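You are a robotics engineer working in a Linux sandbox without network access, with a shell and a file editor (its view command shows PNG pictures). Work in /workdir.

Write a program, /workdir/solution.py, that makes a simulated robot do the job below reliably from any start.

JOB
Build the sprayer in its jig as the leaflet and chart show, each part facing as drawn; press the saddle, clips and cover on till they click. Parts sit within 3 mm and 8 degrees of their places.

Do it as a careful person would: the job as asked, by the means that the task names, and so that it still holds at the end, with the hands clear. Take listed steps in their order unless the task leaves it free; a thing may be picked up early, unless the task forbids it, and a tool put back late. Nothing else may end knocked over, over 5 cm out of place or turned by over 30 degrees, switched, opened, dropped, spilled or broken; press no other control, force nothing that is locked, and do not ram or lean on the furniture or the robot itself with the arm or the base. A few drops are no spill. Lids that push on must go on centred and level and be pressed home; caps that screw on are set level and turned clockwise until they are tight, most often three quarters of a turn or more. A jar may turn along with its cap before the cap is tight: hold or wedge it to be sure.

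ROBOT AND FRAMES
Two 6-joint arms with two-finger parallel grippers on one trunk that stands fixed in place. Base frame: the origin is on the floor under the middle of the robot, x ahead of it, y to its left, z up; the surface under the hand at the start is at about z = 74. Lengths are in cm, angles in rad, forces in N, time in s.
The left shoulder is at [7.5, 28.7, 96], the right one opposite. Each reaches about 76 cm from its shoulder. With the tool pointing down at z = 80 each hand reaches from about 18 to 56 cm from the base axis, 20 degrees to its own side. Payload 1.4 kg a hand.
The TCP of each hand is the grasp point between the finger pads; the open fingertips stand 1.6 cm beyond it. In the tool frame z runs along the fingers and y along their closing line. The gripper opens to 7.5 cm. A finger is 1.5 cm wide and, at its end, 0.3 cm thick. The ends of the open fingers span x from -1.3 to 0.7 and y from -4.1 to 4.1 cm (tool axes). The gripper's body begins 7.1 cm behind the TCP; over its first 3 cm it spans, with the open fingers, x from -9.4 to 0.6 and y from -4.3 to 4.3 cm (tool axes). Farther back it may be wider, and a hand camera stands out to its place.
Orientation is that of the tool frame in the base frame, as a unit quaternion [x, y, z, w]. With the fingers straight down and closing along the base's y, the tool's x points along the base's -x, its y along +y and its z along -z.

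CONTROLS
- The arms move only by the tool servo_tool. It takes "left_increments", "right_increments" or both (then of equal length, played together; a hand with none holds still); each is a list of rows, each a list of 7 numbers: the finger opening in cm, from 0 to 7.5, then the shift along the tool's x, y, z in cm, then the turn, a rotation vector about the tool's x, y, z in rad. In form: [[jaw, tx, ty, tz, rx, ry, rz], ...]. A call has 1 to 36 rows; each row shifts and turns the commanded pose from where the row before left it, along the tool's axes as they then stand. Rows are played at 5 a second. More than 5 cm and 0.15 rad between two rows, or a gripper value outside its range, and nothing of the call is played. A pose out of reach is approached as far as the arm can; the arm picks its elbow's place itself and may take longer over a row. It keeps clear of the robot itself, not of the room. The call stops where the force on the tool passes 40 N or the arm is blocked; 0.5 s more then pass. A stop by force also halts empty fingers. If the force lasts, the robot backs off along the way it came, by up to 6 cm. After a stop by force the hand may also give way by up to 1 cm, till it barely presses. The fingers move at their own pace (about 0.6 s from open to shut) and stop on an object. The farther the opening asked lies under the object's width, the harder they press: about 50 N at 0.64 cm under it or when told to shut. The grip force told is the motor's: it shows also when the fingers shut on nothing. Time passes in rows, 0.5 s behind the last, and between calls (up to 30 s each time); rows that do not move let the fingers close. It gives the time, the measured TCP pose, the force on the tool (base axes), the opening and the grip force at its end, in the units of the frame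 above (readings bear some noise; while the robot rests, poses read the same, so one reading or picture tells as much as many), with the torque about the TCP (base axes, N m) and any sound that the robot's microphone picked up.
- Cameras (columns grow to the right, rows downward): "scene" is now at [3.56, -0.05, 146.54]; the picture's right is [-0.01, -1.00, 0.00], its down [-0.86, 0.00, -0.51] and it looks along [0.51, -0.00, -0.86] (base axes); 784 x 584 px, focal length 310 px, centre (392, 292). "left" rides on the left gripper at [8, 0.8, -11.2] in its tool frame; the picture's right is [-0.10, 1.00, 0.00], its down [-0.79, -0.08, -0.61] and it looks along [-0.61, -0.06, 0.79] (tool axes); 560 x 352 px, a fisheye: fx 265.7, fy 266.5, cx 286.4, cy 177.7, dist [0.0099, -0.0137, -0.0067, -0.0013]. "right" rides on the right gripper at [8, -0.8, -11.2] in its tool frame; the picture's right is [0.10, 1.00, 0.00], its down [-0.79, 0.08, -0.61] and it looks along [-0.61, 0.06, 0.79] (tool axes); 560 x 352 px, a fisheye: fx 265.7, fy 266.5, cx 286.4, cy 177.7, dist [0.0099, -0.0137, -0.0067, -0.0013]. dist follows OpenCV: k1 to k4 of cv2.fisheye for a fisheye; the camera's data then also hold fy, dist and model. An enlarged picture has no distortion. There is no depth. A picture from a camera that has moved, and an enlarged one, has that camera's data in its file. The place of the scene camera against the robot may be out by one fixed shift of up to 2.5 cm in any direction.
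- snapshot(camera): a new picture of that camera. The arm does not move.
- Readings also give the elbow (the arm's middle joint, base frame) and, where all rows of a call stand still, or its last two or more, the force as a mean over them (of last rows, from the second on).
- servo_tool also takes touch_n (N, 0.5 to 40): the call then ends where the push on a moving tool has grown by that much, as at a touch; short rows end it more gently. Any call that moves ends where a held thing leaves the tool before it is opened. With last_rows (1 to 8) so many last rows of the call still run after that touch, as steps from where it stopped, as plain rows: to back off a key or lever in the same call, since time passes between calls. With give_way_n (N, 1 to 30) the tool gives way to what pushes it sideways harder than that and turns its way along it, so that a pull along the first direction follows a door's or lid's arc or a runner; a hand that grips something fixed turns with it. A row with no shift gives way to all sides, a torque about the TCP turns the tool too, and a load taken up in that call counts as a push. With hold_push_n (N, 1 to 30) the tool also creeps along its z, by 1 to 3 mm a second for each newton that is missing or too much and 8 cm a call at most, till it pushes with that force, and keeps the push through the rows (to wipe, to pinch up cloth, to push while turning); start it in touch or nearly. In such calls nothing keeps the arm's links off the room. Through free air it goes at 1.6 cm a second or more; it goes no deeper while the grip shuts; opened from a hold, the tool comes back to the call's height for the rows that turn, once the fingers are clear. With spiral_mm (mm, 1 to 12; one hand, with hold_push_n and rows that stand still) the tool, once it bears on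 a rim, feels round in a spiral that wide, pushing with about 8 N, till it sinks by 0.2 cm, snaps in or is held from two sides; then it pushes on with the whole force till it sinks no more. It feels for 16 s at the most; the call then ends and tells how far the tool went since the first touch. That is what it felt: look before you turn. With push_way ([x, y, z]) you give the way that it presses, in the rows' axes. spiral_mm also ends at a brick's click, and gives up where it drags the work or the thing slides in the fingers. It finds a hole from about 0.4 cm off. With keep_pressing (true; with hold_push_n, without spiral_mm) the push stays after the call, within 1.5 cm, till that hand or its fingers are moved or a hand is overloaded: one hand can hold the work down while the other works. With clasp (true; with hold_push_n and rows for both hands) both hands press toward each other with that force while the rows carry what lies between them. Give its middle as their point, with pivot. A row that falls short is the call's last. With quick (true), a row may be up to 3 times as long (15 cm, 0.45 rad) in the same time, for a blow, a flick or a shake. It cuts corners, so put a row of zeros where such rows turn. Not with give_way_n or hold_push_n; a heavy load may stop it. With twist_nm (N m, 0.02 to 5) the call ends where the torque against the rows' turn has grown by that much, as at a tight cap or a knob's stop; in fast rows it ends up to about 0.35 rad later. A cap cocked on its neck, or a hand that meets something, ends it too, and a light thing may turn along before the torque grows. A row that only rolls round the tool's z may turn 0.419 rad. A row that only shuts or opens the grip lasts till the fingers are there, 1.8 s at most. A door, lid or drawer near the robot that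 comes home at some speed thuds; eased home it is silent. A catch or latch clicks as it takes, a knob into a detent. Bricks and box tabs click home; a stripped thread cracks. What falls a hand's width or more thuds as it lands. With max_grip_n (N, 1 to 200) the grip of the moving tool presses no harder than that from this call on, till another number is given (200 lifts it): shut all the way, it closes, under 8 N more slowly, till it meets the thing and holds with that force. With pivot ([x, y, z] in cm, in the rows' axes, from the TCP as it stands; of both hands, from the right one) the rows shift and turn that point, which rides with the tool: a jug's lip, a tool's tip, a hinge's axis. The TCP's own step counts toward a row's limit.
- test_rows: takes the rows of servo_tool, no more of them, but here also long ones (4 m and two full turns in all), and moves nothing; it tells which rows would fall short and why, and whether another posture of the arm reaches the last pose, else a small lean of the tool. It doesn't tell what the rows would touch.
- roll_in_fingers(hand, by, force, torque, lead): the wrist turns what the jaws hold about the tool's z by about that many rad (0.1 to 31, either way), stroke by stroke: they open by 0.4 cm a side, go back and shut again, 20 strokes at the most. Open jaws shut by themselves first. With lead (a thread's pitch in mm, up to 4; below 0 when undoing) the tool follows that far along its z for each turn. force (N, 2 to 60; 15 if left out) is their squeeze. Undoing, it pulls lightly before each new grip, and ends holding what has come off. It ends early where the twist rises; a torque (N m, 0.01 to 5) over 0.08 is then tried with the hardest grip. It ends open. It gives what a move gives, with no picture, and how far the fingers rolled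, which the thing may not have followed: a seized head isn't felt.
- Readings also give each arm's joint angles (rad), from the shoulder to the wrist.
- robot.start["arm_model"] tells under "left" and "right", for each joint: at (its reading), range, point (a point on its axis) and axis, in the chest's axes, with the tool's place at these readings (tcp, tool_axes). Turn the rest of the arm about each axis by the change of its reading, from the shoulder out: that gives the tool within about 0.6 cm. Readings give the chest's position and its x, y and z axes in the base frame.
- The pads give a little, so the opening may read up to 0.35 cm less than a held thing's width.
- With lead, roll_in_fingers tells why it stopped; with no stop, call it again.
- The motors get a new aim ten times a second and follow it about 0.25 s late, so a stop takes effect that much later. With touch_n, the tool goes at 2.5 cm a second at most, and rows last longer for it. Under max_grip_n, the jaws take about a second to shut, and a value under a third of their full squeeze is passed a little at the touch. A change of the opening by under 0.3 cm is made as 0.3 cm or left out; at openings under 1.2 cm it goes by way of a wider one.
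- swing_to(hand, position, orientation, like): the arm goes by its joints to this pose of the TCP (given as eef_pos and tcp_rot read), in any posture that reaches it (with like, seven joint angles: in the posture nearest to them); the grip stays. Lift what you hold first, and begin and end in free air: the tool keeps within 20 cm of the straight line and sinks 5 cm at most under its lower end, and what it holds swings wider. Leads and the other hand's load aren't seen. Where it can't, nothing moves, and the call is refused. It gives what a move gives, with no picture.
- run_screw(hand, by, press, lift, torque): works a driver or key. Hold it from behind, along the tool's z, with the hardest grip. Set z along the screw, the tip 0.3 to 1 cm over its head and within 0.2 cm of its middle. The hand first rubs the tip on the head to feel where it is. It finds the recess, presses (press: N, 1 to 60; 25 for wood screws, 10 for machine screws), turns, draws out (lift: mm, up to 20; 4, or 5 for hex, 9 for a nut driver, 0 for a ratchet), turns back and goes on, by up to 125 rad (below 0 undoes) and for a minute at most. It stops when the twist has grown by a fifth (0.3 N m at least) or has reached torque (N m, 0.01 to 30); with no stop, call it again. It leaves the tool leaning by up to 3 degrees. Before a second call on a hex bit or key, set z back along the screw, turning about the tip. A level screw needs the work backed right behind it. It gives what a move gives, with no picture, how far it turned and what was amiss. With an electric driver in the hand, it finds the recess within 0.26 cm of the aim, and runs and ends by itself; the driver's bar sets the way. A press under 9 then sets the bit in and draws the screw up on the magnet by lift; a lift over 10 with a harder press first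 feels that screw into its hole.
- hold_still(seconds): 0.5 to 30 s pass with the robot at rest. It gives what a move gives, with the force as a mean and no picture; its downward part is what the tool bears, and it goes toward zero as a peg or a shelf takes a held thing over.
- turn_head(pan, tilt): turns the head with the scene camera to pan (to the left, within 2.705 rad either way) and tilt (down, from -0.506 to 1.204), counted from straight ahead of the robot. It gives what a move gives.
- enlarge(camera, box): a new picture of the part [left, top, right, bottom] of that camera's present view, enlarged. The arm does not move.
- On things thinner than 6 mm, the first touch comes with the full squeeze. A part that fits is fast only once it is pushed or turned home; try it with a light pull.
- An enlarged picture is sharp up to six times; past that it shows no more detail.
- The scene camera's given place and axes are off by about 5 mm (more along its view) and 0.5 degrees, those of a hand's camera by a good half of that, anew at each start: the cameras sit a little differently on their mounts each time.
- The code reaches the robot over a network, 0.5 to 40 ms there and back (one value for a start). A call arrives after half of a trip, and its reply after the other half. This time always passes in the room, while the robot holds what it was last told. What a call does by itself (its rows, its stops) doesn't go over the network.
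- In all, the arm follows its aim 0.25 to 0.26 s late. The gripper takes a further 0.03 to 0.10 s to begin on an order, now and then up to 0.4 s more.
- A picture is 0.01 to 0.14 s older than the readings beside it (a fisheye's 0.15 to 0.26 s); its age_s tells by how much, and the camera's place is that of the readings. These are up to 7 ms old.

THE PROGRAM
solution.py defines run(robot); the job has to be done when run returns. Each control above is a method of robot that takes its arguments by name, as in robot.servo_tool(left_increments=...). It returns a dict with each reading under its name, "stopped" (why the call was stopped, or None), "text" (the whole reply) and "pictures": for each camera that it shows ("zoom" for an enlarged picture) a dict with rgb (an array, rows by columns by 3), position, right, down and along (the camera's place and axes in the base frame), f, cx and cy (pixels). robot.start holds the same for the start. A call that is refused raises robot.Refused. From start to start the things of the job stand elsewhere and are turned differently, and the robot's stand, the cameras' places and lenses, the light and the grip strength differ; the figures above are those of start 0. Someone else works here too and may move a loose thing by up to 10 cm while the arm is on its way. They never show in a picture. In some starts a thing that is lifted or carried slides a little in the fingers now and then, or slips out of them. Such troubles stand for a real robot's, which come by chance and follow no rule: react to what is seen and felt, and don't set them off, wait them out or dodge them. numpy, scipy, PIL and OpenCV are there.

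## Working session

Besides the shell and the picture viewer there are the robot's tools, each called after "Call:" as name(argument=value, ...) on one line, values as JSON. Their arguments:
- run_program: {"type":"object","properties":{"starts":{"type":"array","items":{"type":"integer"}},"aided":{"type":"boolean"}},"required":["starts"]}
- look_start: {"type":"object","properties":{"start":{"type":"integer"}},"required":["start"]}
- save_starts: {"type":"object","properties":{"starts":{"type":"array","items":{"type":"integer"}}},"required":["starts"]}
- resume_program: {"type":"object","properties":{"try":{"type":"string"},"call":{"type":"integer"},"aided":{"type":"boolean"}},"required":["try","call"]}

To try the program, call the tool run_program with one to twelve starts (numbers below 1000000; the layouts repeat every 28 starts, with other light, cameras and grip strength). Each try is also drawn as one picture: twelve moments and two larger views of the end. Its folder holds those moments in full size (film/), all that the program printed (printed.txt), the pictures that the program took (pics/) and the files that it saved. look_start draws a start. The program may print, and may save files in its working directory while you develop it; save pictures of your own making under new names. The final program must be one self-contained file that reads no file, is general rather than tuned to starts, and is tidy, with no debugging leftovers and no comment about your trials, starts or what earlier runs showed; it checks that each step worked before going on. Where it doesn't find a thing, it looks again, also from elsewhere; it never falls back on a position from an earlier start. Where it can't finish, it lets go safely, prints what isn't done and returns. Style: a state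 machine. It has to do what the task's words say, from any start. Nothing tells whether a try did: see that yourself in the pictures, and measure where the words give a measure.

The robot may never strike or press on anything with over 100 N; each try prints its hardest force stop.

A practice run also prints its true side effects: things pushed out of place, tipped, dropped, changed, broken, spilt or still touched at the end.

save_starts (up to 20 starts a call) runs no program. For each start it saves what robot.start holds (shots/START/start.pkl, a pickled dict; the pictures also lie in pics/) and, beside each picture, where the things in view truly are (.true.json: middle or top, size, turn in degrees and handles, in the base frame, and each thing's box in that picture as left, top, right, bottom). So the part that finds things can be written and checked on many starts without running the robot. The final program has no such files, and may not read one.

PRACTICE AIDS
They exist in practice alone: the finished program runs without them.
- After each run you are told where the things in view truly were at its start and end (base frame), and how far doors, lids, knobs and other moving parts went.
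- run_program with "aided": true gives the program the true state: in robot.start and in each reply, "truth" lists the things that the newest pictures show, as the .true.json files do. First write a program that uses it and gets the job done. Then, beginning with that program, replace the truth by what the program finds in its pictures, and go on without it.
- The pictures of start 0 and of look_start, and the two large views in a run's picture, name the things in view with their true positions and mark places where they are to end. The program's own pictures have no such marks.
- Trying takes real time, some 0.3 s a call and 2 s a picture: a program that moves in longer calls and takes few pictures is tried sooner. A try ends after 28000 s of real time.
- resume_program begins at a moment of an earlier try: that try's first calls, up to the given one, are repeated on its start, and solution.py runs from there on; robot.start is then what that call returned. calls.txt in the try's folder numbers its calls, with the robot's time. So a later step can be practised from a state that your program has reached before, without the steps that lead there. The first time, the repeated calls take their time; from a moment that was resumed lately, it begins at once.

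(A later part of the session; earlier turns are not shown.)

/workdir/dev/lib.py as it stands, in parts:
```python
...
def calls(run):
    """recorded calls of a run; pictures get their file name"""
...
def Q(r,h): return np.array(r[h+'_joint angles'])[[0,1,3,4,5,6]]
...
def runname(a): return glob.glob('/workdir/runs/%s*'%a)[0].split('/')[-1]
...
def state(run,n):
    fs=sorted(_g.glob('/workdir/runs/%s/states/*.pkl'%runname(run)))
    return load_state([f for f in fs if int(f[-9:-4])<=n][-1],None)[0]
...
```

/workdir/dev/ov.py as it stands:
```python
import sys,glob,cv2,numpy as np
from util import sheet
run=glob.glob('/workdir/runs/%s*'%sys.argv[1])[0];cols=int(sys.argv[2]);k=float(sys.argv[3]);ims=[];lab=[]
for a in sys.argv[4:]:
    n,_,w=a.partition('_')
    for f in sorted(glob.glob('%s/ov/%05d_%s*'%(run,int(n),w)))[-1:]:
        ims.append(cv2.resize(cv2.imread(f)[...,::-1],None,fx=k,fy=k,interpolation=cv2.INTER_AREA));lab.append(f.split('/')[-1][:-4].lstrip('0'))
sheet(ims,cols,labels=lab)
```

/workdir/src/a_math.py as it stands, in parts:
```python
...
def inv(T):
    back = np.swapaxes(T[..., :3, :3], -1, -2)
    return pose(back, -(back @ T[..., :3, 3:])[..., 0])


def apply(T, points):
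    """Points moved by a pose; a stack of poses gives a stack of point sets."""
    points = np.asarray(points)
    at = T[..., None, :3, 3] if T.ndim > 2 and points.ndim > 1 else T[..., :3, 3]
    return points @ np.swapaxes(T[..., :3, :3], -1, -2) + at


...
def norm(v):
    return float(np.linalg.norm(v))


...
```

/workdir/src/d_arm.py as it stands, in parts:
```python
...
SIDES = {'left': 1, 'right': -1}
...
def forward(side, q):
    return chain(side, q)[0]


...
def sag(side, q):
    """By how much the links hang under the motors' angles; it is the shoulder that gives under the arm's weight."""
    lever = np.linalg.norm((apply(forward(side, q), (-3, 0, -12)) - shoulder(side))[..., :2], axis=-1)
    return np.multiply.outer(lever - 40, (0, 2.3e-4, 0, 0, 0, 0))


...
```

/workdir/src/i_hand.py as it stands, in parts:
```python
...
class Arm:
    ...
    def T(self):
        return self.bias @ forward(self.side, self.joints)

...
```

```bash
cd /workdir && grep -n "control board" runs/025_start2/log.txt | head -3; awk '/plan control board/{f=1} f' runs/025_start2/log.txt | cut -c1-170 | head -110
```

```text
509:614 t=849 real=954 plan control board
511:614 t=849 real=954 approach control board
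515:623 t=861 real=965 grasp control board
614 t=849 real=954 plan control board
    R w0.2 c3.4 [43.59 -23.52 78.53] t30 az1 r0 sl23.0 -> [52.71 3.71 80.41] t30 az1 r0 sl2.1 seat
614 t=849 real=954 approach control board
    616 sight 0.45 [-0.008 0.041 0.034] [-0.40 0.00 0.20]  s0.0%
    618 sight 0.43 [-0.05 0.14 -0.00] [0.30 -0.10 -0.20]  s-0.0%
    reach [0.072 0.018 0.084] [-4.30 -0.30 1.10]
623 t=861 real=965 grasp control board
    gap 0.05 0.16 F [0.20 0.70 -0.10]
    626 held 0.54 [0.003 -0.015 -0.008] [-0.00 -1.40 -0.10] n152 s-0.1%
626 t=864 real=968 carry control board
627 t=867 real=972 align control board
    628 held 0.61 [-0.02 0.10 -0.07] [-1.50 -1.00 -1.00] n162 s-0.1%
    629 base 0.58 [0.28 0.01 -0.07] [-0.10 0.40 -0.20] n819 s0.0%
    align [0.08 -0.35 -1.51] [-1.91 1.84 -1.81]
    635 held 0.75 [0.005 -0.072 -0.019] [0.60 0.30 0.50] n142 s-0.2%
    635 base 0.74 [0.27 0.02 0.15] [0.00 -0.10 -0.10] n317 s0.0%
    align [0.24 -0.02 0.38] [-0.03 -0.22 0.66]
    641 held 0.70 [-0.04 0.10 0.09] [-1.30 -1.30 -0.70] n156 s-0.0%
    641 base 0.80 [0.069 0.082 0.012] [-0.000 -0.000 0.000] n340 s0.0%
641 t=880 real=993 lay_aside control board
    R w0.2 c10.5 [52.65 3.48 85.13] t24 az4 r1 sl-0.4 -> [48.40 1.80 78.80] t25 az-22 r10 sl1.6 block
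642 t=882 real=996 carry control board
643 t=884 real=998 align control board
    644 held 0.54 [-0.09 -0.02 -0.10] [0.30 2.30 0.00] n148 s-0.0%
    645 base 0.45 [0.37 0.09 0.19] [0.30 0.00 -0.20] n466 s0.0%
    align [0.44 -0.05 -0.61] [0.22 -2.38 0.38]
    651 held 0.59 [0.10 0.03 0.05] [-0.20 -3.20 -0.40] n157 s-0.1%
    651 base 0.68 [-0.07 -0.15 -0.13] [-0.30 0.20 -0.20] n172 s-0.0%
    align [0.02 -0.23 -0.01] [-0.22 3.08 -1.07]
    654 held 0.55 [-0.004 -0.033 -0.005] [0.60 -0.10 0.40] n155 s-0.1%
    654 base 0.68 [-0.015 -0.040 0.024] [-0.00 0.10 -0.10] n175 s-0.0%
    align [-0.033 0.005 -0.077] [0.44 0.32 0.47]
654 t=893 real=1011 insert control board
      step [-0.07 -0.08 0.42] [0.20 -0.60 -0.40]
      step [-0.05 -0.05 0.34] [0.00 0.70 3.00]
      push [-0.10 -0.09 0.20] [0.40 0.60 3.80]
      push [-0.10 -0.06 0.20] [-3.50 -1.30 3.60]
    660 held 0.49 [-0.34 0.02 0.08] [-0.10 -5.50 -0.30] n153 s-0.0%
    660 base 0.70 [-0.024 -0.039 -0.040] [-0.10 0.00 0.10] n159 s-0.0%
    inserted rise 0.00 [0.03 0.00 0.26]
660 t=900 real=1018 release control board
    released 0.88 [0.044 0.056 0.043]
    TRUTH control board [-4.48 -2.04 -1.72] yaw -2 tilt 18
664 t=907 real=1023 relocate control board
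    665 sight 0.18 [0.12 0.24 -0.03] [-0.20 0.40 -3.10]  s0.0%
665 t=907 real=1025 choose control board
665 t=907 real=1025 search control board
    survey: jig [56.39 2.89] boards [1, -1] missing []
675 t=913 real=1042 choose control board
675 t=913 real=1042 plan control board
    R w5.3 c1.4 [47.44 0.01 77.15] t24 az98 r0 sl4.8 -> [41.47 -44.92 76.22] t24 az-113 r0 sl14.6 table ROUGH
675 t=913 real=1046 approach control board
    677 sight -0.11 [-0.00 -0.58 -0.13] [-70.50 4.70 -165.40]  s0.1%
677 t=928 real=1054 search control board
    survey: jig [56.39 2.89] boards [1, -1] missing []
687 t=933 real=1072 choose control board
687 t=933 real=1072 plan control board
    R w1.4 c1.8 [46.15 1.00 76.98] t24 az15 r0 sl7.9 -> [39.83 -46.17 76.07] t24 az15 r0 sl20.2 table ROUGH
687 t=933 real=1077 approach control board
    689 sight -0.05 [0.63 0.54 0.18] [-157.60 -55.10 66.10]  s0.0%
689 t=949 real=1086 search control board
    survey: jig [56.39 2.89] boards [1, -1] missing []
699 t=954 real=1103 choose control board
699 t=954 real=1103 plan control board
    L w2.3 c2.0 [46.26 0.70 77.12] t24 az30 r0 sl5.7 -> [54.92 22.53 76.22] t24 az30 r0 sl8.4 table ROUGH
699 t=954 real=1107 approach control board
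    701 sight -0.10 [0.21 1.01 0.18] [157.80 56.10 -65.20]  s-0.1%
701 t=969 real=1116 search control board
    survey: jig [56.39 2.89] boards [1, -1] missing []
711 t=974 real=1134 choose control board
711 t=974 real=1134 plan control board
    L w5.3 c2.2 [47.28 1.99 76.97] t9 az-90 r0 sl3.1 -> [55.96 23.82 76.05] t9 az-90 r0 sl3.0 table ROUGH
711 t=974 real=1139 approach control board
    713 sight -0.17 [0.42 0.79 -0.08] [-48.70 171.40 25.70]  s0.0%
713 t=990 real=1148 search control board
    survey: jig [56.39 2.89] boards [1, -1] missing []
723 t=995 real=1164 choose control board
723 t=995 real=1164 plan control board
    R w5.3 c2.3 [47.32 1.14 76.98] t21 az97 r0 sl6.9 -> [40.98 -46.03 76.08] t21 az97 r0 sl7.1 table ROUGH
723 t=995 real=1169 approach control board
    725 sight 0.14 [-0.30 0.11 -0.10] [42.80 -172.80 -22.30]  s0.1%
725 t=1011 real=1179 search control board
    survey: jig [56.39 2.89] boards [1, -1] missing []
735 t=1016 real=1196 choose control board
735 t=1016 real=1196 plan control board
    L w1.3 c2.6 [46.15 1.30 76.98] t24 az-0 r0 sl8.7 -> [54.83 23.13 76.07] t24 az-0 r0 sl9.8 table ROUGH
735 t=1016 real=1200 approach control board
    737 sight 0.14 [0.65 0.16 0.06] [-2.00 -0.10 -2.30]  s0.0%
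737 t=1031 real=1209 search control board
    survey: jig [56.39 2.89] boards [1, -1] missing []
747 t=1036 real=1226 choose control board
747 t=1036 real=1226 plan control board
    L w2.9 c2.9 [47.56 1.52 76.95] t6 az38 r0 sl4.7 -> [56.04 23.43 76.03] t6 az68 r0 sl4.4 table ROUGH
747 t=1036 real=1231 approach control board
    749 sight -0.14 [0.18 -0.25 -0.00] [-47.50 171.40 26.00]  s0.0%
749 t=1053 real=1242 search control board
749 t=1053 real=1242 finish control board
```

```bash
cd /workdir/dev && python3 ov.py 025_start2 3 0.6 616_sight 641_held 660_held 665_sight 677_sight 737_sight && python3 -c "
from PIL import Image;print(Image.open('/tmp/a.png').size)"
```

```text
(1008, 672)
```

View /tmp/a.png

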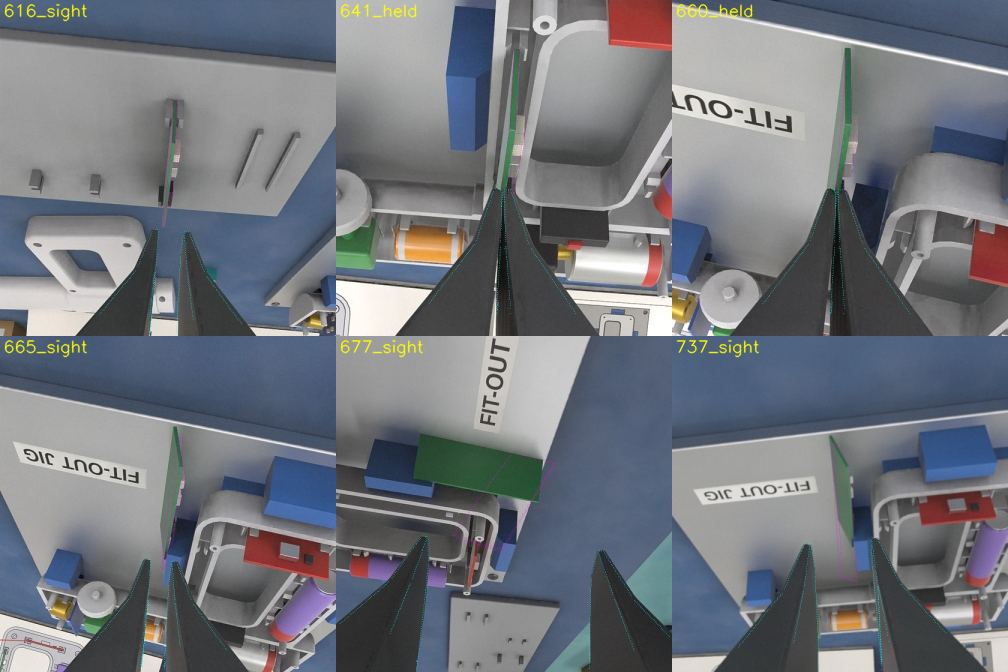

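```bash
cd /workdir && awk '/plan battery cell/{f=1} f' runs/025_start9/log.txt | cut -c1-150 | grep -v "step\|^[0-9]* t=.*\(choose\|carry\|grasp\|approach\)" | head -120
```

```text
403 t=577 real=665 plan battery cell
    R w6.5 c5.2 [46.36 -42.13 76.27] t2 az-81 r0 sl9.6 -> [52.10 14.15 79.31] t52 az91 r0 sl0.8 seat
    406 sight 0.70 [-0.42 0.28 -0.20] [-0.00 0.10 0.40]  s0.4%
    408 sight 0.56 [0.013 -0.068 -0.029] [-0.10 0.60 -0.40]  s0.2%
    reach [0.046 -0.026 0.019] [-1.70 0.90 0.30]
    gap 6.40 6.50 F [-0.10 -0.10 0.80]
    414 held 0.79 [-0.10 0.01 -0.04] [0.20 0.00 -0.10] n259 s-0.0%
415 t=606 real=692 align battery cell
    416 held 0.46 [-0.027 -0.003 0.015] [0.000 -0.000 -0.000] n260 s-0.1%
    417 base 0.77 [-0.04 0.11 0.09] [0.30 0.00 0.00] n836 s-0.1%
417 t=606 real=696 lay_aside battery cell
    R w6.5 c7.3 [51.55 13.73 82.27] t50 az91 r1 sl0.3 -> [49.05 -0.19 77.28] t23 az105 r0 sl2.6 table
419 t=616 real=709 put_down battery cell
    420 held 0.64 [0.016 -0.000 -0.005] [0.20 -0.00 0.00] n260 s-0.1%
    down [0.039 0.036 0.017 0.002 -0.002 0.002] [0.20 -0.10 2.50]
422 t=620 real=713 release battery cell
    released 7.31 [-0.02 -0.05 -0.22]
    TRUTH battery cell [-3.02 -15.04 -2.27] yaw 14 tilt 22
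426 t=625 real=717 relocate battery cell
    427 sight 0.57 [0.021 -0.022 -0.003] [0.00 -0.00 0.20]  s0.0%
427 t=625 real=719 plan battery cell
    L w6.5 c2.0 [48.87 0.31 77.21] t13 az-75 r0 sl2.2 -> [52.08 15.36 79.53] t15 az-89 r0 sl5.3 seat
    430 sight 0.82 [0.27 -0.35 0.10] [0.00 -0.00 -0.20]  s-0.1%
    432 sight 0.68 [0.089 -0.034 0.005] [-0.00 0.10 -0.10]  s0.0%
    reach [-0.053 -0.019 -0.001] [-0.70 0.40 0.30]
    gap 6.42 6.50 F [-1.00 0.50 0.10]
    440 held 0.86 [-0.02 0.00 -0.11] [-0.10 -0.00 0.10] n250 s-0.1%
441 t=653 real=744 align battery cell
    442 held 0.87 [-0.017 0.001 0.013] [-0.10 0.00 0.10] n254 s-0.1%
    443 base 0.80 [-0.06 -0.21 -0.06] [-0.10 0.30 -0.10] n741 s-0.0%
    align [0.28 -0.08 -0.86] [0.00 -0.11 -0.06]
    445 held 0.76 [0.019 -0.001 -0.003] [0.10 0.00 -0.00] n253 s-0.1%
    445 base 0.79 [-0.000 -0.053 0.033] [-0.00 -0.00 -0.10] n330 s0.0%
    align [0.042 -0.079 0.040] [-0.00 0.08 -0.11]
446 t=656 real=751 insert battery cell
    448 held 0.84 [-0.029 -0.001 -0.061] [0.20 0.00 -0.10] n221 s-0.0%
    448 base 0.80 [-0.012 0.025 -0.035] [0.10 0.00 0.00] n291 s0.0%
    inserted rise 0.00 [0.006 -0.032 0.063]
448 t=658 real=755 release battery cell
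    released 7.32 [-0.024 0.006 -0.060]
    TRUTH battery cell [0.076 -0.039 0.033] yaw 0 tilt 22
452 t=664 real=759 check battery cell
    454 base 0.82 [-0.006 -0.030 0.035] [-0.20 -0.00 0.00] n992 s-0.0%
    457 base 0.68 [-0.12 -0.03 -0.08] [0.10 0.40 -0.20] n1075 s0.0%
    457 placed0 0.88 [-0.009 -0.055 -0.017] [-0.00 -0.00 0.10] n459 s-0.4%
    CHECK battery cell 0.06 0.10
457 t=672 real=769 accept battery cell
    FINAL battery cell [0.076 -0.039 0.033] yaw 0 tilt 22
457 t=672 real=769 plan charging board
    R w0.2 c4.0 [45.50 -27.13 78.09] t38 az89 r0 sl13.2 -> [47.35 10.17 79.95] t37 az91 r0 sl3.0 seat
    460 sight 0.44 [-0.38 0.01 -0.12] [-0.40 0.50 0.10]  s0.0%
    462 sight 0.45 [-0.01 0.17 0.06] [-0.00 -0.10 -0.00]  s0.0%
    reach [0.11 -0.00 -0.08] [0.80 -0.10 -1.30]
    gap 0.05 0.16 F [0.20 -0.10 0.70]
    471 held 0.67 [-0.12 0.01 -0.03] [-0.00 -2.50 -0.10] n66 s0.0%
472 t=698 real=790 align charging board
    473 held 0.54 [0.022 0.001 -0.001] [-0.10 1.00 0.20] n64 s0.0%
    474 base 0.76 [-0.067 0.066 0.089] [0.60 0.20 0.10] n943 s-0.0%
    align [0.05 0.15 -0.71] [1.63 -0.02 0.24]
    478 held 0.72 [-0.29 0.04 -0.08] [-0.60 -5.10 -0.50] n54 s0.0%
    478 base 0.79 [-0.011 0.034 0.015] [-0.10 -0.10 -0.00] n480 s0.0%
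    align [0.01 -0.12 -0.04] [-5.05 0.19 -0.80]
483 t=708 real=806 insert charging board
      push [0.25 0.19 1.41] [0.50 0.80 2.30]
      push [0.23 0.18 1.37] [-2.10 -2.50 3.30]
    490 held 0.58 [0.28 -0.04 0.08] [0.70 4.40 0.40] n66 s0.0%
    490 base 0.76 [-0.07 -0.02 -0.11] [-0.10 0.10 0.00] n440 s0.0%
    inserted rise 0.00 [0.30 0.16 1.41]
      push [0.08 0.15 1.09] [2.80 2.70 5.30]
    504 held 0.64 [-0.25 0.04 -0.08] [-0.90 -3.90 -0.40] n54 s0.0%
    504 base 0.78 [0.068 0.011 -0.002] [-0.10 -0.10 -0.10] n474 s0.0%
    inserted rise 0.00 [0.01 0.40 1.15]
      push [-0.01 0.07 1.11] [-2.40 -1.70 2.30]
      push [-0.04 0.09 1.09] [0.10 -0.10 4.50]
    517 held 0.60 [0.023 0.019 0.018] [-0.40 0.30 -0.20] n39 s0.1%
    517 base 0.76 [-0.034 0.058 -0.002] [-0.000 -0.000 0.000] n470 s0.0%
    inserted rise 0.00 [0.00 -0.19 1.07]
      push [0.08 0.18 0.51] [-1.20 -1.80 3.20]
      push [0.06 0.17 0.46] [-1.50 -1.10 4.30]
    531 held 0.73 [-0.66 0.02 -0.37] [-0.30 -15.00 -0.10] n19 s-0.0%
    531 base 0.76 [-0.04 0.10 -0.03] [-0.10 0.00 -0.20] n416 s0.0%
    inserted rise 0.00 [-0.07 0.04 0.57]
531 t=769 real=874 release charging board
    released 0.90 [-0.06 -0.19 -0.28]
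    TRUTH charging board [0.045 0.068 0.083] yaw 0 tilt 4
535 t=776 real=880 check charging board
    537 base 0.70 [0.14 -0.08 0.12] [0.20 -0.20 -0.30] n908 s-0.0%
    540 base 0.60 [-0.01 -0.03 -0.09] [0.20 -0.20 -0.20] n876 s-0.0%
    540 placed0 0.76 [-0.060 0.011 0.051] [0.20 -4.10 -0.00] n342 s-0.0%
    CHECK charging board 0.08 4.12
540 t=781 real=888 accept charging board
    FINAL charging board [0.045 0.068 0.083] yaw 0 tilt 4
540 t=781 real=888 plan control board
    R w0.2 c3.8 [42.22 -19.03 78.33] t35 az-5 r3 sl24.6 -> [51.61 8.26 80.21] t38 az1 r0 sl2.2 seat
    542 sight 0.53 [-0.41 0.14 0.13] [2.20 -0.50 0.00]  s-0.0%
    545 sight 0.43 [-0.072 0.004 0.021] [0.50 0.30 0.00]  s-0.1%
    reach [0.034 0.060 0.002] [-0.80 -1.00 0.30]
    gap 0.05 0.16 F [-0.40 0.10 -0.50]
    550 held 0.55 [-0.14 -0.00 0.02] [-0.10 -4.50 0.00] n136 s-0.1%
551 t=798 real=904 align control board
    552 held 0.80 [-0.01 0.01 -0.09] [-0.10 -1.00 -0.30] n128 s-0.2%
    553 base 0.40 [-0.20 -0.20 0.26] [0.80 0.20 -0.40] n798 s-0.0%
553 t=798 real=908 lay_aside control board
    R w0.2 c11.2 [51.10 8.07 85.09] t39 az1 r0 sl2.1 -> [46.91 6.35 78.50] t39 az-12 r10 sl4.1 block
555 t=803 real=912 align control board
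    556 held 0.71 [0.045 0.031 -0.087] [-0.40 0.10 -0.40] n127 s-0.1%
    557 base 0.64 [0.028 0.031 0.044] [0.00 0.60 -0.50] n467 s0.0%
    align [0.31 0.08 -0.64] [-0.21 0.33 -1.00]
    560 held 0.69 [0.004 0.011 0.002] [-0.00 -0.10 -0.10] n131 s-0.1%
    560 base 0.75 [0.022 -0.046 0.083] [-0.10 -0.10 -0.00] n188 s-0.0%
    align [0.04 -0.09 -0.19] [-0.12 0.39 0.03]
565 t=811 real=923 insert control board
      push [0.05 0.06 0.47] [1.10 2.20 3.60]
      push [0.02 0.08 0.36] [0.00 0.40 3.30]
    570 held 0.54 [-0.23 0.01 0.01] [0.10 -4.30 0.00] n140 s-0.1%
    570 base 0.73 [0.006 0.005 -0.044] [0.000 -0.000 -0.000] n186 s0.0%
    inserted rise 0.00 [0.06 0.09 0.47]
      push [0.02 -0.00 0.79] [-0.80 -1.30 1.40]
      push [0.01 0.01 0.74] [1.30 2.40 4.30]
    584 held 0.57 [0.20 -0.00 -0.03] [-0.10 2.30 -0.20] n151 s-0.1%
```

```bash
cd /workdir && cat dev/tr.py; python3 dev/tr.py 025_start9 462 535 charging | cut -c1-200 | head -60
```

```text
import sys
from lib import *
run=runname(sys.argv[1]);L=calls(run)
off=int(open('/workdir/runs/%s/log.txt'%run).read().split()[0]);a,b=int(sys.argv[2]),int(sys.argv[3])
last={}
for n,(name,k,r,tag) in enumerate(L):
    n+=off
    if not a<=n<=b: continue
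    s=''
    for x in r.get('truth') or []:
        if any(w in x['name'] for w in sys.argv[4:]):
            d='%s %s y%.0f t%d'%(x['name'].split()[-2][:5],x['centre'],x['yaw'],x['tilt'])
            s+=' | '+d
    h=[h for h in('left','right') if h+'_increments' in k]
    if h: s=' %s rows%d p%s F%s gap%.2f'%(h[0][0],len(k[h[0]+'_increments']),r[h[0]+'_eef_pos'],r[h[0]+'_contact_force'],r[h[0]+'_finger_gap'])+s
    if h or '-a' in sys.argv: print(n,name[:5],s)
463 servo  r rows5 p[45.24, -27.28, 77.82] F[0.4, -1.0, 0.4] gap1.01 | charg [45.5, -25.3, 76.1] y-91 t0
464 servo  r rows2 p[45.34, -27.3, 77.83] F[-2.2, -0.6, -0.4] gap1.01 | charg [45.5, -25.3, 76.1] y-91 t0
465 servo  r rows2 p[45.62, -27.11, 77.9] F[-0.5, 0.5, 0.2] gap1.01 | charg [45.5, -25.3, 76.1] y-91 t0
466 servo  r rows2 p[45.55, -27.16, 77.83] F[-0.6, -0.5, 0.6] gap1.01 | charg [45.5, -25.3, 76.1] y-91 t0
467 servo  r rows2 p[45.59, -27.17, 77.78] F[3.3, -1.4, 0.4] gap1.01 | charg [45.5, -25.3, 76.1] y-91 t0
468 servo  r rows2 p[45.55, -27.35, 77.86] F[0.8, -0.1, -1.3] gap1.01 | charg [45.5, -25.3, 76.1] y-91 t0
469 servo  r rows3 p[45.52, -27.34, 77.86] F[0.2, -0.1, 0.7] gap0.05 | charg [45.5, -25.3, 76.1] y-91 t0
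470 servo  r rows6 p[45.47, -27.37, 80.24] F[-0.7, 0.4, -1.3] gap0.05 | charg [45.5, -25.3, 78.5] y-91 t0
472 servo  r rows19 p[47.51, 10.2, 82.45] F[-0.9, -0.8, 0.8] gap0.05 | charg [47.5, 11.7, 80.1] y-90 t3
475 servo  r rows5 p[47.6, 10.19, 81.56] F[0.2, 0.8, -0.4] gap0.05 | charg [47.4, 11.9, 79.2] y-89 t1
476 servo  r rows2 p[47.78, 10.1, 81.56] F[-0.7, -0.2, 0.3] gap0.05 | charg [47.6, 11.7, 79.2] y-90 t2
477 servo  r rows2 p[47.7, 10.17, 81.52] F[0.2, 0.6, -0.3] gap0.05 | charg [47.6, 11.8, 79.2] y-89 t1
479 servo  r rows5 p[47.77, 10.38, 81.77] F[-2.0, -0.8, -0.5] gap0.05 | charg [47.9, 11.7, 79.3] y-90 t6
480 servo  r rows2 p[47.78, 10.4, 81.67] F[-1.3, -0.9, 0.0] gap0.05 | charg [47.9, 11.7, 79.2] y-90 t6
481 servo  r rows2 p[47.8, 10.39, 81.7] F[-0.7, -0.2, 0.8] gap0.05 | charg [47.9, 11.7, 79.2] y-90 t6
482 servo  r rows2 p[47.77, 10.41, 81.59] F[0.8, -1.8, 0.4] gap0.05 | charg [47.9, 11.7, 79.1] y-90 t6
483 servo  r rows2 p[47.8, 10.4, 81.69] F[-1.8, -0.8, -0.4] gap0.05 | charg [47.9, 11.7, 79.2] y-90 t6
484 servo  r rows6 p[47.75, 10.53, 81.51] F[-2.1, -1.8, 0.3] gap0.05 | charg [47.9, 11.8, 79.0] y-90 t5
485 servo  r rows2 p[47.8, 10.5, 81.63] F[1.9, 0.5, 0.4] gap0.05 | charg [47.9, 11.8, 79.1] y-90 t6
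486 servo  r rows6 p[47.8, 10.52, 81.5] F[-1.8, -1.8, 0.5] gap0.05 | charg [47.9, 11.8, 79.0] y-90 t6
487 servo  r rows2 p[47.83, 10.46, 81.5] F[-4.0, -2.6, 0.6] gap0.05 | charg [47.9, 11.8, 79.0] y-90 t6
488 servo  r rows6 p[47.78, 10.48, 81.48] F[0.5, 0.8, 2.3] gap0.05 | charg [47.9, 11.8, 79.0] y-90 t6
489 servo  r rows6 p[47.77, 10.47, 81.44] F[-2.1, -2.5, 3.3] gap0.05 | charg [47.9, 11.8, 79.0] y-90 t6
491 servo  r rows5 p[47.84, 10.5, 81.5] F[-1.9, -0.8, 1.3] gap0.05 | charg [47.9, 11.8, 79.0] y-90 t6
492 servo  r rows6 p[48.02, 10.66, 82.37] F[-1.1, -0.5, 0.5] gap0.05 | charg [48.1, 12.0, 79.8] y-91 t6
493 servo  r rows5 p[47.69, 10.52, 81.4] F[2.1, 1.9, 0.0] gap0.05 | charg [47.5, 12.1, 79.0] y-90 t2
494 servo  r rows2 p[47.67, 10.47, 81.4] F[-1.1, -0.3, -0.9] gap0.05 | charg [47.5, 12.1, 79.0] y-89 t2
495 servo  r rows2 p[47.71, 10.5, 81.65] F[-1.3, -0.8, -0.3] gap0.05 | charg [47.6, 12.1, 79.3] y-89 t2
496 servo  r rows2 p[47.61, 10.48, 81.48] F[2.6, 1.7, -0.2] gap0.05 | charg [47.5, 12.1, 79.1] y-90 t2
497 servo  r rows6 p[47.7, 10.58, 81.19] F[0.0, 0.2, 1.5] gap0.05 | charg [47.6, 12.2, 78.9] y-89 t1
498 servo  r rows2 p[47.71, 10.51, 81.19] F[-1.6, -1.6, 0.2] gap0.05 | charg [47.5, 12.1, 78.9] y-89 t2
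499 servo  r rows5 p[47.7, 10.77, 81.17] F[-0.1, -0.4, 1.7] gap0.05 | charg [47.6, 12.4, 78.9] y-89 t1
500 servo  r rows2 p[47.67, 10.75, 81.18] F[-0.9, -0.5, 0.2] gap0.05 | charg [47.6, 12.3, 78.9] y-89 t1
501 servo  r rows6 p[47.79, 10.64, 81.22] F[2.0, 2.3, 1.3] gap0.05 | charg [47.6, 12.3, 78.9] y-89 t1
502 servo  r rows2 p[47.71, 10.65, 81.18] F[0.7, 0.3, 0.7] gap0.05 | charg [47.6, 12.3, 78.9] y-89 t1
503 servo  r rows6 p[47.67, 10.61, 81.11] F[2.8, 2.7, 5.3] gap0.05 | charg [47.6, 12.2, 78.9] y-89 t1
505 servo  r rows4 p[47.6, 10.84, 81.22] F[7.2, 4.3, 1.3] gap0.05 | charg [47.6, 12.3, 78.9] y-89 t1
506 servo  r rows6 p[47.73, 10.74, 81.58] F[0.5, -0.1, -0.9] gap0.05 | charg [47.6, 12.3, 79.2] y-89 t1
507 servo  r rows5 p[47.49, 10.09, 81.52] F[-2.2, -1.1, 0.7] gap0.05 | charg [47.5, 11.4, 79.0] y-90 t6
508 servo  r rows2 p[47.53, 10.11, 81.12] F[1.9, 1.0, 1.7] gap0.05 | charg [47.6, 11.4, 78.6] y-90 t6
509 servo  r rows2 p[47.62, 9.93, 81.38] F[-3.7, -3.1, 0.6] gap0.05 | charg [47.5, 11.4, 78.9] y-90 t6
510 servo  r rows2 p[47.67, 9.92, 81.16] F[1.7, 2.0, 0.5] gap0.05 | charg [47.6, 11.4, 78.6] y-90 t6
511 servo  r rows2 p[47.61, 9.95, 81.24] F[2.3, 2.1, 0.5] gap0.05 | charg [47.5, 11.4, 78.7] y-90 t6
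512 servo  r rows6 p[47.6, 9.96, 81.1] F[-0.1, 0.5, 3.4] gap0.05 | charg [47.5, 11.4, 78.7] y-90 t5
513 servo  r rows6 p[47.62, 9.99, 81.11] F[-2.1, -0.8, 1.4] gap0.05 | charg [47.6, 11.5, 78.7] y-90 t5
514 servo  r rows5 p[47.62, 10.04, 81.11] F[-1.9, -1.3, 0.4] gap0.05 | charg [47.6, 11.5, 78.7] y-90 t6
515 servo  r rows6 p[47.64, 10.03, 81.08] F[-2.4, -1.7, 2.3] gap0.05 | charg [47.6, 11.5, 78.6] y-90 t6
516 servo  r rows6 p[47.62, 10.04, 81.05] F[0.1, -0.1, 4.5] gap0.05 | charg [47.6, 11.5, 78.6] y-90 t5
518 servo  r rows4 p[47.72, 9.97, 81.06] F[-7.6, -5.4, 0.3] gap0.05 | charg [47.6, 11.5, 78.7] y-90 t5
519 servo  r rows6 p[47.64, 10.02, 81.33] F[1.8, 1.4, -0.5] gap0.05 | charg [47.6, 11.5, 78.8] y-90 t5
520 servo  r rows2 p[47.64, 10.39, 81.42] F[0.3, 0.8, 0.7] gap0.05 | charg [47.5, 11.9, 78.9] y-90 t4
521 servo  r rows2 p[47.43, 10.22, 81.44] F[1.3, 0.8, -0.3] gap0.05 | charg [47.5, 11.5, 78.9] y-91 t6
522 servo  r rows2 p[47.41, 10.41, 81.43] F[0.3, -0.9, 0.0] gap0.05 | charg [47.5, 11.7, 78.9] y-91 t5
523 servo  r rows2 p[47.45, 10.38, 81.31] F[2.1, 2.0, -0.2] gap0.05 | charg [47.5, 11.7, 78.8] y-91 t5
524 servo  r rows2 p[47.39, 10.42, 81.29] F[-1.4, -1.3, -1.2] gap0.05 | charg [47.5, 11.7, 78.8] y-91 t5
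525 servo  r rows5 p[47.45, 10.42, 80.9] F[-1.7, -1.1, 0.2] gap0.05 | charg [47.5, 11.7, 78.4] y-91 t6
526 servo  r rows2 p[47.41, 10.47, 80.68] F[1.9, 0.5, -0.1] gap0.05 | charg [47.5, 11.8, 78.2] y-91 t6
527 servo  r rows5 p[47.46, 10.44, 80.57] F[-4.5, -2.6, 2.9] gap0.05 | charg [47.5, 11.8, 78.1] y-91 t5
528 servo  r rows5 p[47.58, 10.44, 80.56] F[0.7, 1.0, 3.0] gap0.05 | charg [47.6, 11.9, 78.1] y-91 t5
529 servo  r rows6 p[47.55, 10.42, 80.49] F[-1.2, -1.8, 3.2] gap0.05 | charg [47.6, 11.9, 78.1] y-91 t5
```

```bash
cd /workdir && ls runs | tr '\n' ' '; cat > dev/m_slip.py <<'E'
import re,glob,sys
for f in sorted(glob.glob('/workdir/runs/02[2-9]*/log.txt')):
    st=''
    for l in open(f):
        if l[0]!=' ': st=' '.join(l.split()[3:]);continue
        m=re.match(r'\s+(\d+) held ([\d.]+) \[(.*?)\] \[(.*?)\]',l)
        if m and 'board' not in st:
            d=[float(x) for x in m[3].split()];r=[float(x) for x in m[4].split()]
            if (max(map(abs,d))>.25 or abs(r[1])>4 or float(m[2])<.42) and not st.startswith('insert'): print(f.split('/')[-2],st,l.strip()[:75])
E
python3 dev/m_slip.py
```

```text
002_start1 003_start0 004_start0 005_start0 005_start1 005_start11 005_start15 006_start17 007_start17 008_start0 009_start28 009_start29 009_start30 009_start31 009_start32 009_start33 010_start28 011_start29 011_start31 012_start0 013_start0 014_start0 015_start0 016_start0 017_start0 018_start0 019_start0 020_start0 021_start0 022_start0 023_start0 024_start0 024_start1 024_start3 025_start10 025_start16 025_start2 025_start3 025_start4 025_start9 022_start0 grasp far cell clip 628 held 0.13 [0.57 0.10 0.10] [-1.50 9.10 -0.60] n187 s-0.1%
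022_start0 grasp far cell clip 677 held 0.79 [-0.05 0.05 -0.12] [0.10 7.70 0.30] n77 s0.5%
022_start0 align far cell clip 679 held 0.59 [0.20 0.02 -0.04] [-0.70 6.70 0.40] n69 s0.8%
022_start0 align far cell clip 686 held 0.54 [-0.40 -0.01 -0.02] [0.30 -16.20 -0.20] n54 s-0.6%
022_start0 align far cell clip 692 held 0.44 [0.19 -0.01 -0.02] [1.00 7.60 0.50] n72 s-0.3%
024_start0 grasp brass jet 231 held 0.32 [-0.17 0.00 -0.07] [-0.10 -0.00 -0.00] n75 s0.4%
024_start0 align trigger switch 429 held 0.82 [0.10 -0.01 -0.12] [-0.10 -4.60 0.20] n128 s-1.0%
024_start0 grasp far cell clip 627 held 0.68 [0.01 0.01 -0.14] [0.90 -4.80 -0.00] n193 s-1.0%
024_start0 align far cell clip 629 held 0.39 [0.056 -0.007 0.028] [-0.50 7.60 0.00] n178 s0.3%
024_start0 align near cell clip 698 held 0.39 [-0.032 0.004 0.034] [-0.20 -0.00 -0.20] n116 s-0.4%
024_start1 align brass jet 312 held 0.37 [-0.021 -0.002 0.000] [-0.00 -0.00 0.10] n72 s0.5%
024_start1 align trigger switch 418 held 0.58 [0.020 -0.005 -0.066] [0.10 5.20 0.10] n131 s0.1%
024_start1 align trigger switch 424 held 0.71 [0.25 0.00 -0.19] [-0.10 7.70 -0.30] n112 s-0.5%
025_start10 grasp water pump 51 held 0.78 [-0.51 -0.12 -0.58] [-0.10 -0.80 -2.10] n280 s-0.1%
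025_start10 grasp battery cell 75 held 0.52 [0.20 -0.06 0.26] [0.20 -0.10 0.20] n198 s0.4%
025_start10 grasp motor saddle 100 held 0.72 [0.12 0.82 0.39] [-5.50 0.60 -8.20] n144 s0.3%
025_start10 grasp lower shell 127 held 0.80 [0.08 -0.04 0.42] [0.10 -0.30 0.10] n609 s0.0%
025_start10 grasp lower shell 259 held 0.79 [0.28 -0.03 -0.14] [0.00 0.40 0.60] n570 s-0.0%
025_start10 grasp lower shell 571 held 0.81 [0.31 -0.05 -0.02] [-0.80 0.10 0.10] n520 s-0.0%
025_start10 grasp lower shell 802 held 0.83 [0.07 0.01 0.38] [2.40 -2.00 -0.80] n527 s0.0%
025_start10 grasp water pump 1069 held 0.65 [0.23 0.03 0.05] [-0.20 4.60 -0.10] n86 s0.0%
025_start10 grasp battery cell 1589 held 0.57 [0.02 -0.03 0.30] [0.20 -0.00 0.00] n237 s0.7%
025_start10 grasp far cell clip 1739 held 0.77 [0.33 0.02 0.27] [-0.40 2.80 0.80] n176 s0.8%
025_start10 align far cell clip 1741 held 0.41 [0.024 -0.003 -0.007] [0.10 0.90 -0.20] n154 s0.8%
025_start10 align far cell clip 1748 held 0.40 [0.012 -0.002 0.002] [0.00 -0.60 -0.20] n119 s0.0%
025_start10 grasp near cell clip 1831 held 0.89 [0.55 0.02 0.34] [-0.00 1.90 -0.00] n155 s0.3%
025_start10 align near cell clip 1833 held 0.46 [0.067 -0.008 -0.009] [0.10 5.30 0.00] n140 s0.9%
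025_start10 align near cell clip 1836 held 0.56 [0.44 -0.00 0.47] [0.10 -0.30 -0.10] n72 s0.1%
025_start10 align near cell clip 1840 held 0.63 [-0.54 0.01 -0.45] [0.00 -7.70 0.20] n122 s-0.7%
025_start10 align near cell clip 1843 held 0.55 [0.29 -0.01 -0.08] [0.10 -16.10 0.00] n98 s0.1%
025_start2 grasp lower shell 95 held 0.80 [-0.34 -0.01 -0.21] [-0.10 -0.40 0.10] n575 s-0.0%
025_start2 align trigger switch 457 held 0.55 [0.059 0.000 -0.025] [0.00 7.80 0.10] n126 s0.5%
025_start3 grasp battery cell 71 held 0.58 [0.12 0.02 -0.29] [0.00 -0.70 -0.00] n217 s-0.5%
025_start3 grasp inline filter 225 held 0.18 [-0.02 0.03 -0.11] [0.10 -0.60 0.20] n336 s-0.0%
025_start3 align brass jet 300 held 0.33 [-0.011 0.004 -0.003] [0.10 0.00 -0.10] n74 s0.5%
025_start3 grasp trigger switch 402 held 0.30 [-0.16 0.03 0.01] [-0.40 -0.30 0.40] n134 s0.5%
025_start3 grasp far cell clip 606 held 0.74 [0.84 0.02 0.45] [-0.70 4.80 -0.10] n184 s-0.0%
025_start3 grasp near cell clip 739 held 0.71 [0.75 -0.04 0.38] [1.30 4.90 -1.30] n180 s-0.0%
025_start3 align near cell clip 741 held 0.64 [0.074 -0.013 -0.015] [0.20 4.80 0.30] n145 s0.6%
025_start3 align near cell clip 747 held 0.36 [-0.031 0.009 0.024] [-0.70 -2.40 0.40] n95 s0.2%
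025_start4 grasp brass jet 376 held 0.30 [-0.065 -0.031 -0.012] [0.10 0.00 0.00] n72 s0.9%
025_start4 grasp brass jet 394 held 0.37 [0.016 -0.040 -0.055] [0.20 0.00 -0.20] n76 s0.7%
025_start4 align brass jet 396 held 0.28 [0.015 0.007 -0.009] [-0.10 0.00 0.10] n75 s0.3%
025_start4 put_down brass jet 400 held 0.40 [0.014 0.005 0.011] [-0.20 -0.00 0.20] n78 s0.6%
025_start4 align brass jet 419 held 0.36 [-0.023 0.002 0.010] [0.000 -0.000 -0.000] n83 s0.4%
025_start4 put_down trigger switch 524 held 0.72 [0.12 0.02 0.02] [-0.20 4.70 -0.00] n128 s0.5%
025_start9 grasp motor saddle 75 held 0.40 [-0.14 -0.17 0.05] [2.60 -0.30 4.20] n170 s0.1%
025_start9 grasp lower shell 97 held 0.81 [-0.30 -0.02 -0.20] [-0.50 -0.60 -0.10] n583 s-0.0%
025_start9 align inline filter 276 held 0.33 [-0.002 -0.000 -0.001] [0.000 0.000 -0.000] n278 s0.3%
```

```bash
cd /workdir && cat src/c_fit.py | sed -n 130,293p
```

```text
    facing = (normals * (eye - ends.mean(1))[:, None]).sum(2) > 0
    outline = facing[:, 0] ^ facing[:, 1]
    ahead = ((ends - eye) @ view.T[:3, 2] > 1.5).all(1)
    flat = view.project(ends)
    inside = ((flat.max(1) > 0) & (flat.min(1) < view.size)).all(1)
    crease = facing.all(1) & ~solid.edge_smooth & (solid.edge_bevel < 0.12)
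    index = np.flatnonzero((outline | crease) & ahead & inside & solid.edge_sharp)
    length = np.minimum(np.linalg.norm(flat[index, 1] - flat[index, 0], axis=1), 900)
    step = max(step, length.sum() / (3 * most))
    counts = np.diff(np.floor(np.r_[0, np.cumsum(length / step)]).astype(int))
    first = np.repeat(np.cumsum(counts) - counts, counts)
    along = (np.arange(counts.sum()) - first + 0.5) / np.repeat(counts, counts)
    index = np.repeat(index, counts)
    run = ends[index, 1] - ends[index, 0]
    sharp = ends[index, 0] + along[:, None] * run
    pixels = view.project(sharp)
    tangent = unit(view.project(sharp + 0.01 * unit(run)) - pixels)
    across = np.c_[tangent[:, 1], -tangent[:, 0]]
    pair = normals[index]
    outward = unit(np.cross(run, sharp - eye))
    outward *= np.where((outward * pair.sum(1)).sum(1) < 0, -1, 1)[:, None]
    outward = np.where(outline[index, None], outward, unit(pair.sum(1)))
    core = pair.sum(1) / np.maximum(1 + (pair[:, 0] * pair[:, 1]).sum(1), 0.3)[:, None]
    points = sharp + solid.edge_bevel[index, None] * (outward - core)
    rounded = solid.edge_bevel[index] / np.linalg.norm(run, axis=1)
    keep = view.shows(pixels) & ((np.minimum(along, 1 - along) > rounded) | (rounded > 0.15))
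    rows = np.flatnonzero(keep)
    n = len(rows)
    probes = np.vstack([pixels[rows] + s * across[rows] for s in (0, -1.3, 1.3)])
    depth, paint, normal = cast([(solid, T)] + view.others, eye, view.rays(probes))
    depth, paint, normal = depth.reshape(3, n), paint.reshape(3, n), normal.reshape(3, n, 3)
    distance = np.linalg.norm(sharp[rows] - eye, axis=1)
    differs = (paint[1] != paint[2]) | ((normal[1] * normal[2]).sum(1) < 0.85) | (
        np.abs(depth[1] - depth[2]) > 0.7)
    hand = (paint[1:] == PAINT['hand']) & (depth[1:] < distance) & (solid.paints[0] != PAINT['hand'])
    seen = (depth[0] > distance - 0.04) & differs & ~hand.any(0)
    height = eye[2] + depth[1:] * view.rays(pixels[rows])[:, 2]
    contrast = normal[2, :, 2] - normal[1, :, 2] + np.clip(0.5 * (height[1] - height[0]), -0.6, 0.6)
    contrast = np.where(paint[1] == paint[2], contrast, 0)
    weights = np.where(paint[1] == paint[2], np.clip(np.abs(contrast), 0.15, 0.8), 1.0)
    chosen = np.flatnonzero(seen)
    if len(chosen) > most:
        chosen = chosen[np.linspace(0, len(chosen) - 1, most).astype(int)]
    rows = rows[chosen]
    return Edges(points[rows], view.project(points[rows]), across[rows], paint[1:, chosen].T,
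                 contrast[chosen], weights[chosen], index[rows], along[rows])


def edge_evidence(view, edges, reach):
    """Offsets across each edge point at which the picture has a fitting edge, and their strength."""
    stride = max(1.0, reach / 14)
    offsets = np.arange(-reach - 2 * stride, reach + 2.1 * stride, stride)
    tangent = np.c_[-edges.normals[:, 1], edges.normals[:, 0]]
    line = edges.pixels[:, None] + offsets[:, None] * edges.normals[:, None]
    sigma = 0.6 * round(stride)
    colours = sum(view.colours(line + s * tangent[:, None], sigma) for s in (-1.5, 0, 1.5)) / 3
    change = colours[:, 2:] - colours[:, :-2]
    slope = np.linalg.norm(change, axis=2)
    left, mid, right = slope[:, :-2], slope[:, 1:-1], slope[:, 2:]
    peak = (mid >= left) & (mid > right)
    places = offsets[2:-2] + stride * peak * 0.5 * (left - right) / np.minimum(left - 2 * mid + right, -1e-6)
    floor = 0.025 + 0.09 * colours[:, 2:-2].mean(2)
    strength = peak * mid ** 2 / (mid ** 2 + floor ** 2)
    sides = colours[:, :-4], colours[:, 4:]
    for side in (0, 1):
        for paint in set(edges.paints[:, side]) - {PAINT['any']}:
            rows = np.flatnonzero(edges.paints[:, side] == paint)
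            strength[rows] *= 0.1 + 0.9 * likeness(sides[side][rows], paint)
            if PAINTS[paint] in HUES or PAINTS[paint] == 'black':
                rows = rows[edges.paints[rows, 1 - side] == PAINT['any']]
                strength[rows] *= 1 - 0.7 * likeness(sides[1 - side][rows], paint)
    brighter = np.sign(change[:, 1:-1].sum(2))
    wrong = brighter * edges.contrast[:, None] < -0.25
    return places, np.where(wrong, 0.25, 1) * strength * view.shows(line[:, 2:-2], 1)


def edge_jacobian(view, edges, pivot):
    """Pixels that each edge point moves across its edge for a twist about the pivot."""
    c = apply(inv(view.T), edges.points)
    n = edges.normals
    pull = np.c_[n, -(n * c[:, :2]).sum(1) / c[:, 2]] * (view.f / c[:, 2:]) @ view.T[:3, :3].T
    return np.c_[pull, np.cross(edges.points - pivot, pull)]


def matched(places, strength, expected, sigma):
    """Soft choice among each point's candidates: the weight of the match and its offset."""
    share = strength * np.exp(-0.5 * ((places - expected[:, None]) / sigma) ** 2)
    total = share.sum(1)
    return total / (total + 0.12), (share * places).sum(1) / (total + 1e-9), total


def best_shift(view, edges, reach):
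    """The shift of the picture, within reach pixels, that lays most edge points on edges."""
    stride = max(1, round(reach / 22))
    rows = np.linspace(0, len(edges.pixels) - 1, min(350, len(edges.pixels))).astype(int)
    part = Edges(*(a[rows] for a in edges))
    grid = np.arange(-reach, reach + 0.1, stride)
    shifts = np.stack(np.meshgrid(grid, grid), -1).reshape(-1, 2)
    gap = 0.8 * stride + 0.8
    score = np.zeros(len(shifts))
    for paints in {tuple(p) for p in part.paints}:
        k = np.flatnonzero((part.paints == paints).all(1))
        at = part.pixels[k, None] + shifts
        a, b = (view.colours(at + s * part.normals[k, None], 0.6 * stride) for s in (-gap, gap))
        slope = ((a - b) ** 2).sum(2)
        fit = slope / (slope + (0.04 + 0.07 * (a + b).mean(2)) ** 2)
        fit *= (0.1 + 0.9 * likeness(a, paints[0])) * (0.1 + 0.9 * likeness(b, paints[1]))
        fit *= np.where(np.sign((b - a).sum(2)) * part.contrast[k, None] < -0.25, 0.25, 1)
        score += part.weights[k] @ np.where(view.shows(at, 0), fit, 0.15)
    score *= 1 - 0.15 * (shifts ** 2).sum(1) / reach ** 2
    return shifts[score.argmax()]


Fit = namedtuple('Fit', 'T info score count')
SIZE_DOUBT = 0.018


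def fit_pose(solid, T, views, info, reach=0.4, pivot=None, search=0.0, mean=None, most=900):
    """The solid's pose that best fits the views.

    info is the information matrix, about the pivot, of the expected pose (mean, else T).
    reach and search are how far, in cm, edges are looked for and the whole is shifted first.
    The solid may look a little larger or smaller than it is, so its size tells its distance only roughly.
    """
    mean = T if mean is None else mean
    pivot = apply(T, solid.middle) if pivot is None else pivot
    if search:
        view = views[0]
        edges = visible_edges(solid, T, view, most=most)
        if len(edges.pixels) > 8:
            scale = view.scale(edges.points.mean(0))
            shift = best_shift(view, edges, search * scale) / scale
            T = shifted(T, view.T[:3, :2] @ shift)
    size = 0.0
    for span in (reach, reach / 2, reach / 4, 0):
        sets = []
        for view in views:
            edges = visible_edges(solid, T, view, most=most)
            if len(edges.pixels):
                scale = view.scale(edges.points.mean(0))
                pixels, close = max(3.0, span * scale, 0.06 * scale), max(1.3, 0.027 * scale)
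                J, sight_line = edge_jacobian(view, edges, pivot), edges.points.mean(0) - view.T[:3, 3]
                swell = J[:, :3] @ sight_line * SIZE_DOUBT / solid.radius
                sets.append((edges.weights, np.c_[J, swell], pixels, close, *edge_evidence(view, edges, pixels)))
        if not sets:
            return Fit(T, info, 0.0, 0)
        prior = block_diag(info, 1)
        off, change = np.r_[twist_between(mean, T, pivot), 0], np.r_[np.zeros(6), size]
        for share in (0.6, 0.5, 0.42, 0.35, 0.3, 0.27, 0.27):
            total, pull, hit, count = prior.copy(), -prior @ off, 0.0, 0.0
            for weights, J, pixels, close, places, strength in sets:
                sigma = max(0.8, share * pixels)
                sure, offset, _ = matched(places, strength, J @ change, sigma)
                w = weights * sure / (4 * sigma ** 2) * min(1, 200 / len(J))
                total += J.T @ (w[:, None] * J)
                pull += J.T @ (w * offset)
                hit += weights @ np.minimum(1, 1.6 * matched(places, strength, J @ change, close)[2])
                count += weights.sum()
            change = np.linalg.solve(total, pull)
        T, size, score = moved(T, change[:6], pivot), change[6], hit / count
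    note_size(size * SIZE_DOUBT / solid.radius)  #dev
    return Fit(T, np.linalg.inv(np.linalg.inv(total)[:6, :6]), score, count)
```

```bash
cd /workdir/dev && cat > m_slide.py <<'E'
# true in-hand motion between lift-off and first look at the target
import sys,re
from lib import *
for run in sys.argv[1:]:
    run=runname(run);L=calls(run);job=state(run,10**5)
    lines=[l.split() for l in open(f'/workdir/runs/{run}/log.txt') if l[0]!=' ']
    def inhand(n,name,side):
        h=SIDES[side];r=L[n][2]
        while h+'_joint angles' not in r: n-=1;r=L[n][2]
        q=Q(r,h);a=job.arms[side];T=forward(side,q+sag(side,q)+a.offsets)
        xs=[x for x in r.get('truth') or [] if x['name'] in name]
        if not xs: return None
        x=min(xs,key=lambda x:norm(x['centre']-T[:3,3]));return apply(inv(T),np.array(x['centre'])),x,T
    out=[]
    for a,b,c in zip(lines,lines[1:],lines[2:]):
        if a[3]=='grasp' and b[3]=='carry':
            n0,n1,n2=int(a[0]),int(b[0]),int(c[0]);name=' '.join(a[4:])
            side=1 if 'left_increments' in L[n0+1][1] else -1
            P=[inhand(n,name,side) for n in (n0,n0+1,n0+2,n2)]
            if None in P: continue
            d=[P[i+1][0]-P[i][0] for i in range(3)]
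            if max(norm(d[0][::2]),norm(d[1]))>.25 or norm(d[2])>.4: print(run,n0,name,'close',d[0].round(1),'lift',d[1].round(1),'carry',d[2].round(1),'tilts',[p[1]['tilt'] for p in P],'down',(-P[2][2][2,:3]).round(1))
E
python3 m_slide.py 024_start0 024_start1 025_start2 025_start3 025_start4 025_start9 025_start10
```

```text
Traceback (most recent call last):
  File "/workdir/dev/m_slide.py", line 19, in <module>
    P=[inhand(n,name,side) for n in (n0,n0+1,n0+2,n2)]
       ~~~~~~^^^^^^^^^^^^^
  File "/workdir/dev/m_slide.py", line 8, in inhand
    h=SIDES[side];r=L[n][2]
      ~~~~~^^^^^^
KeyError: 1
```

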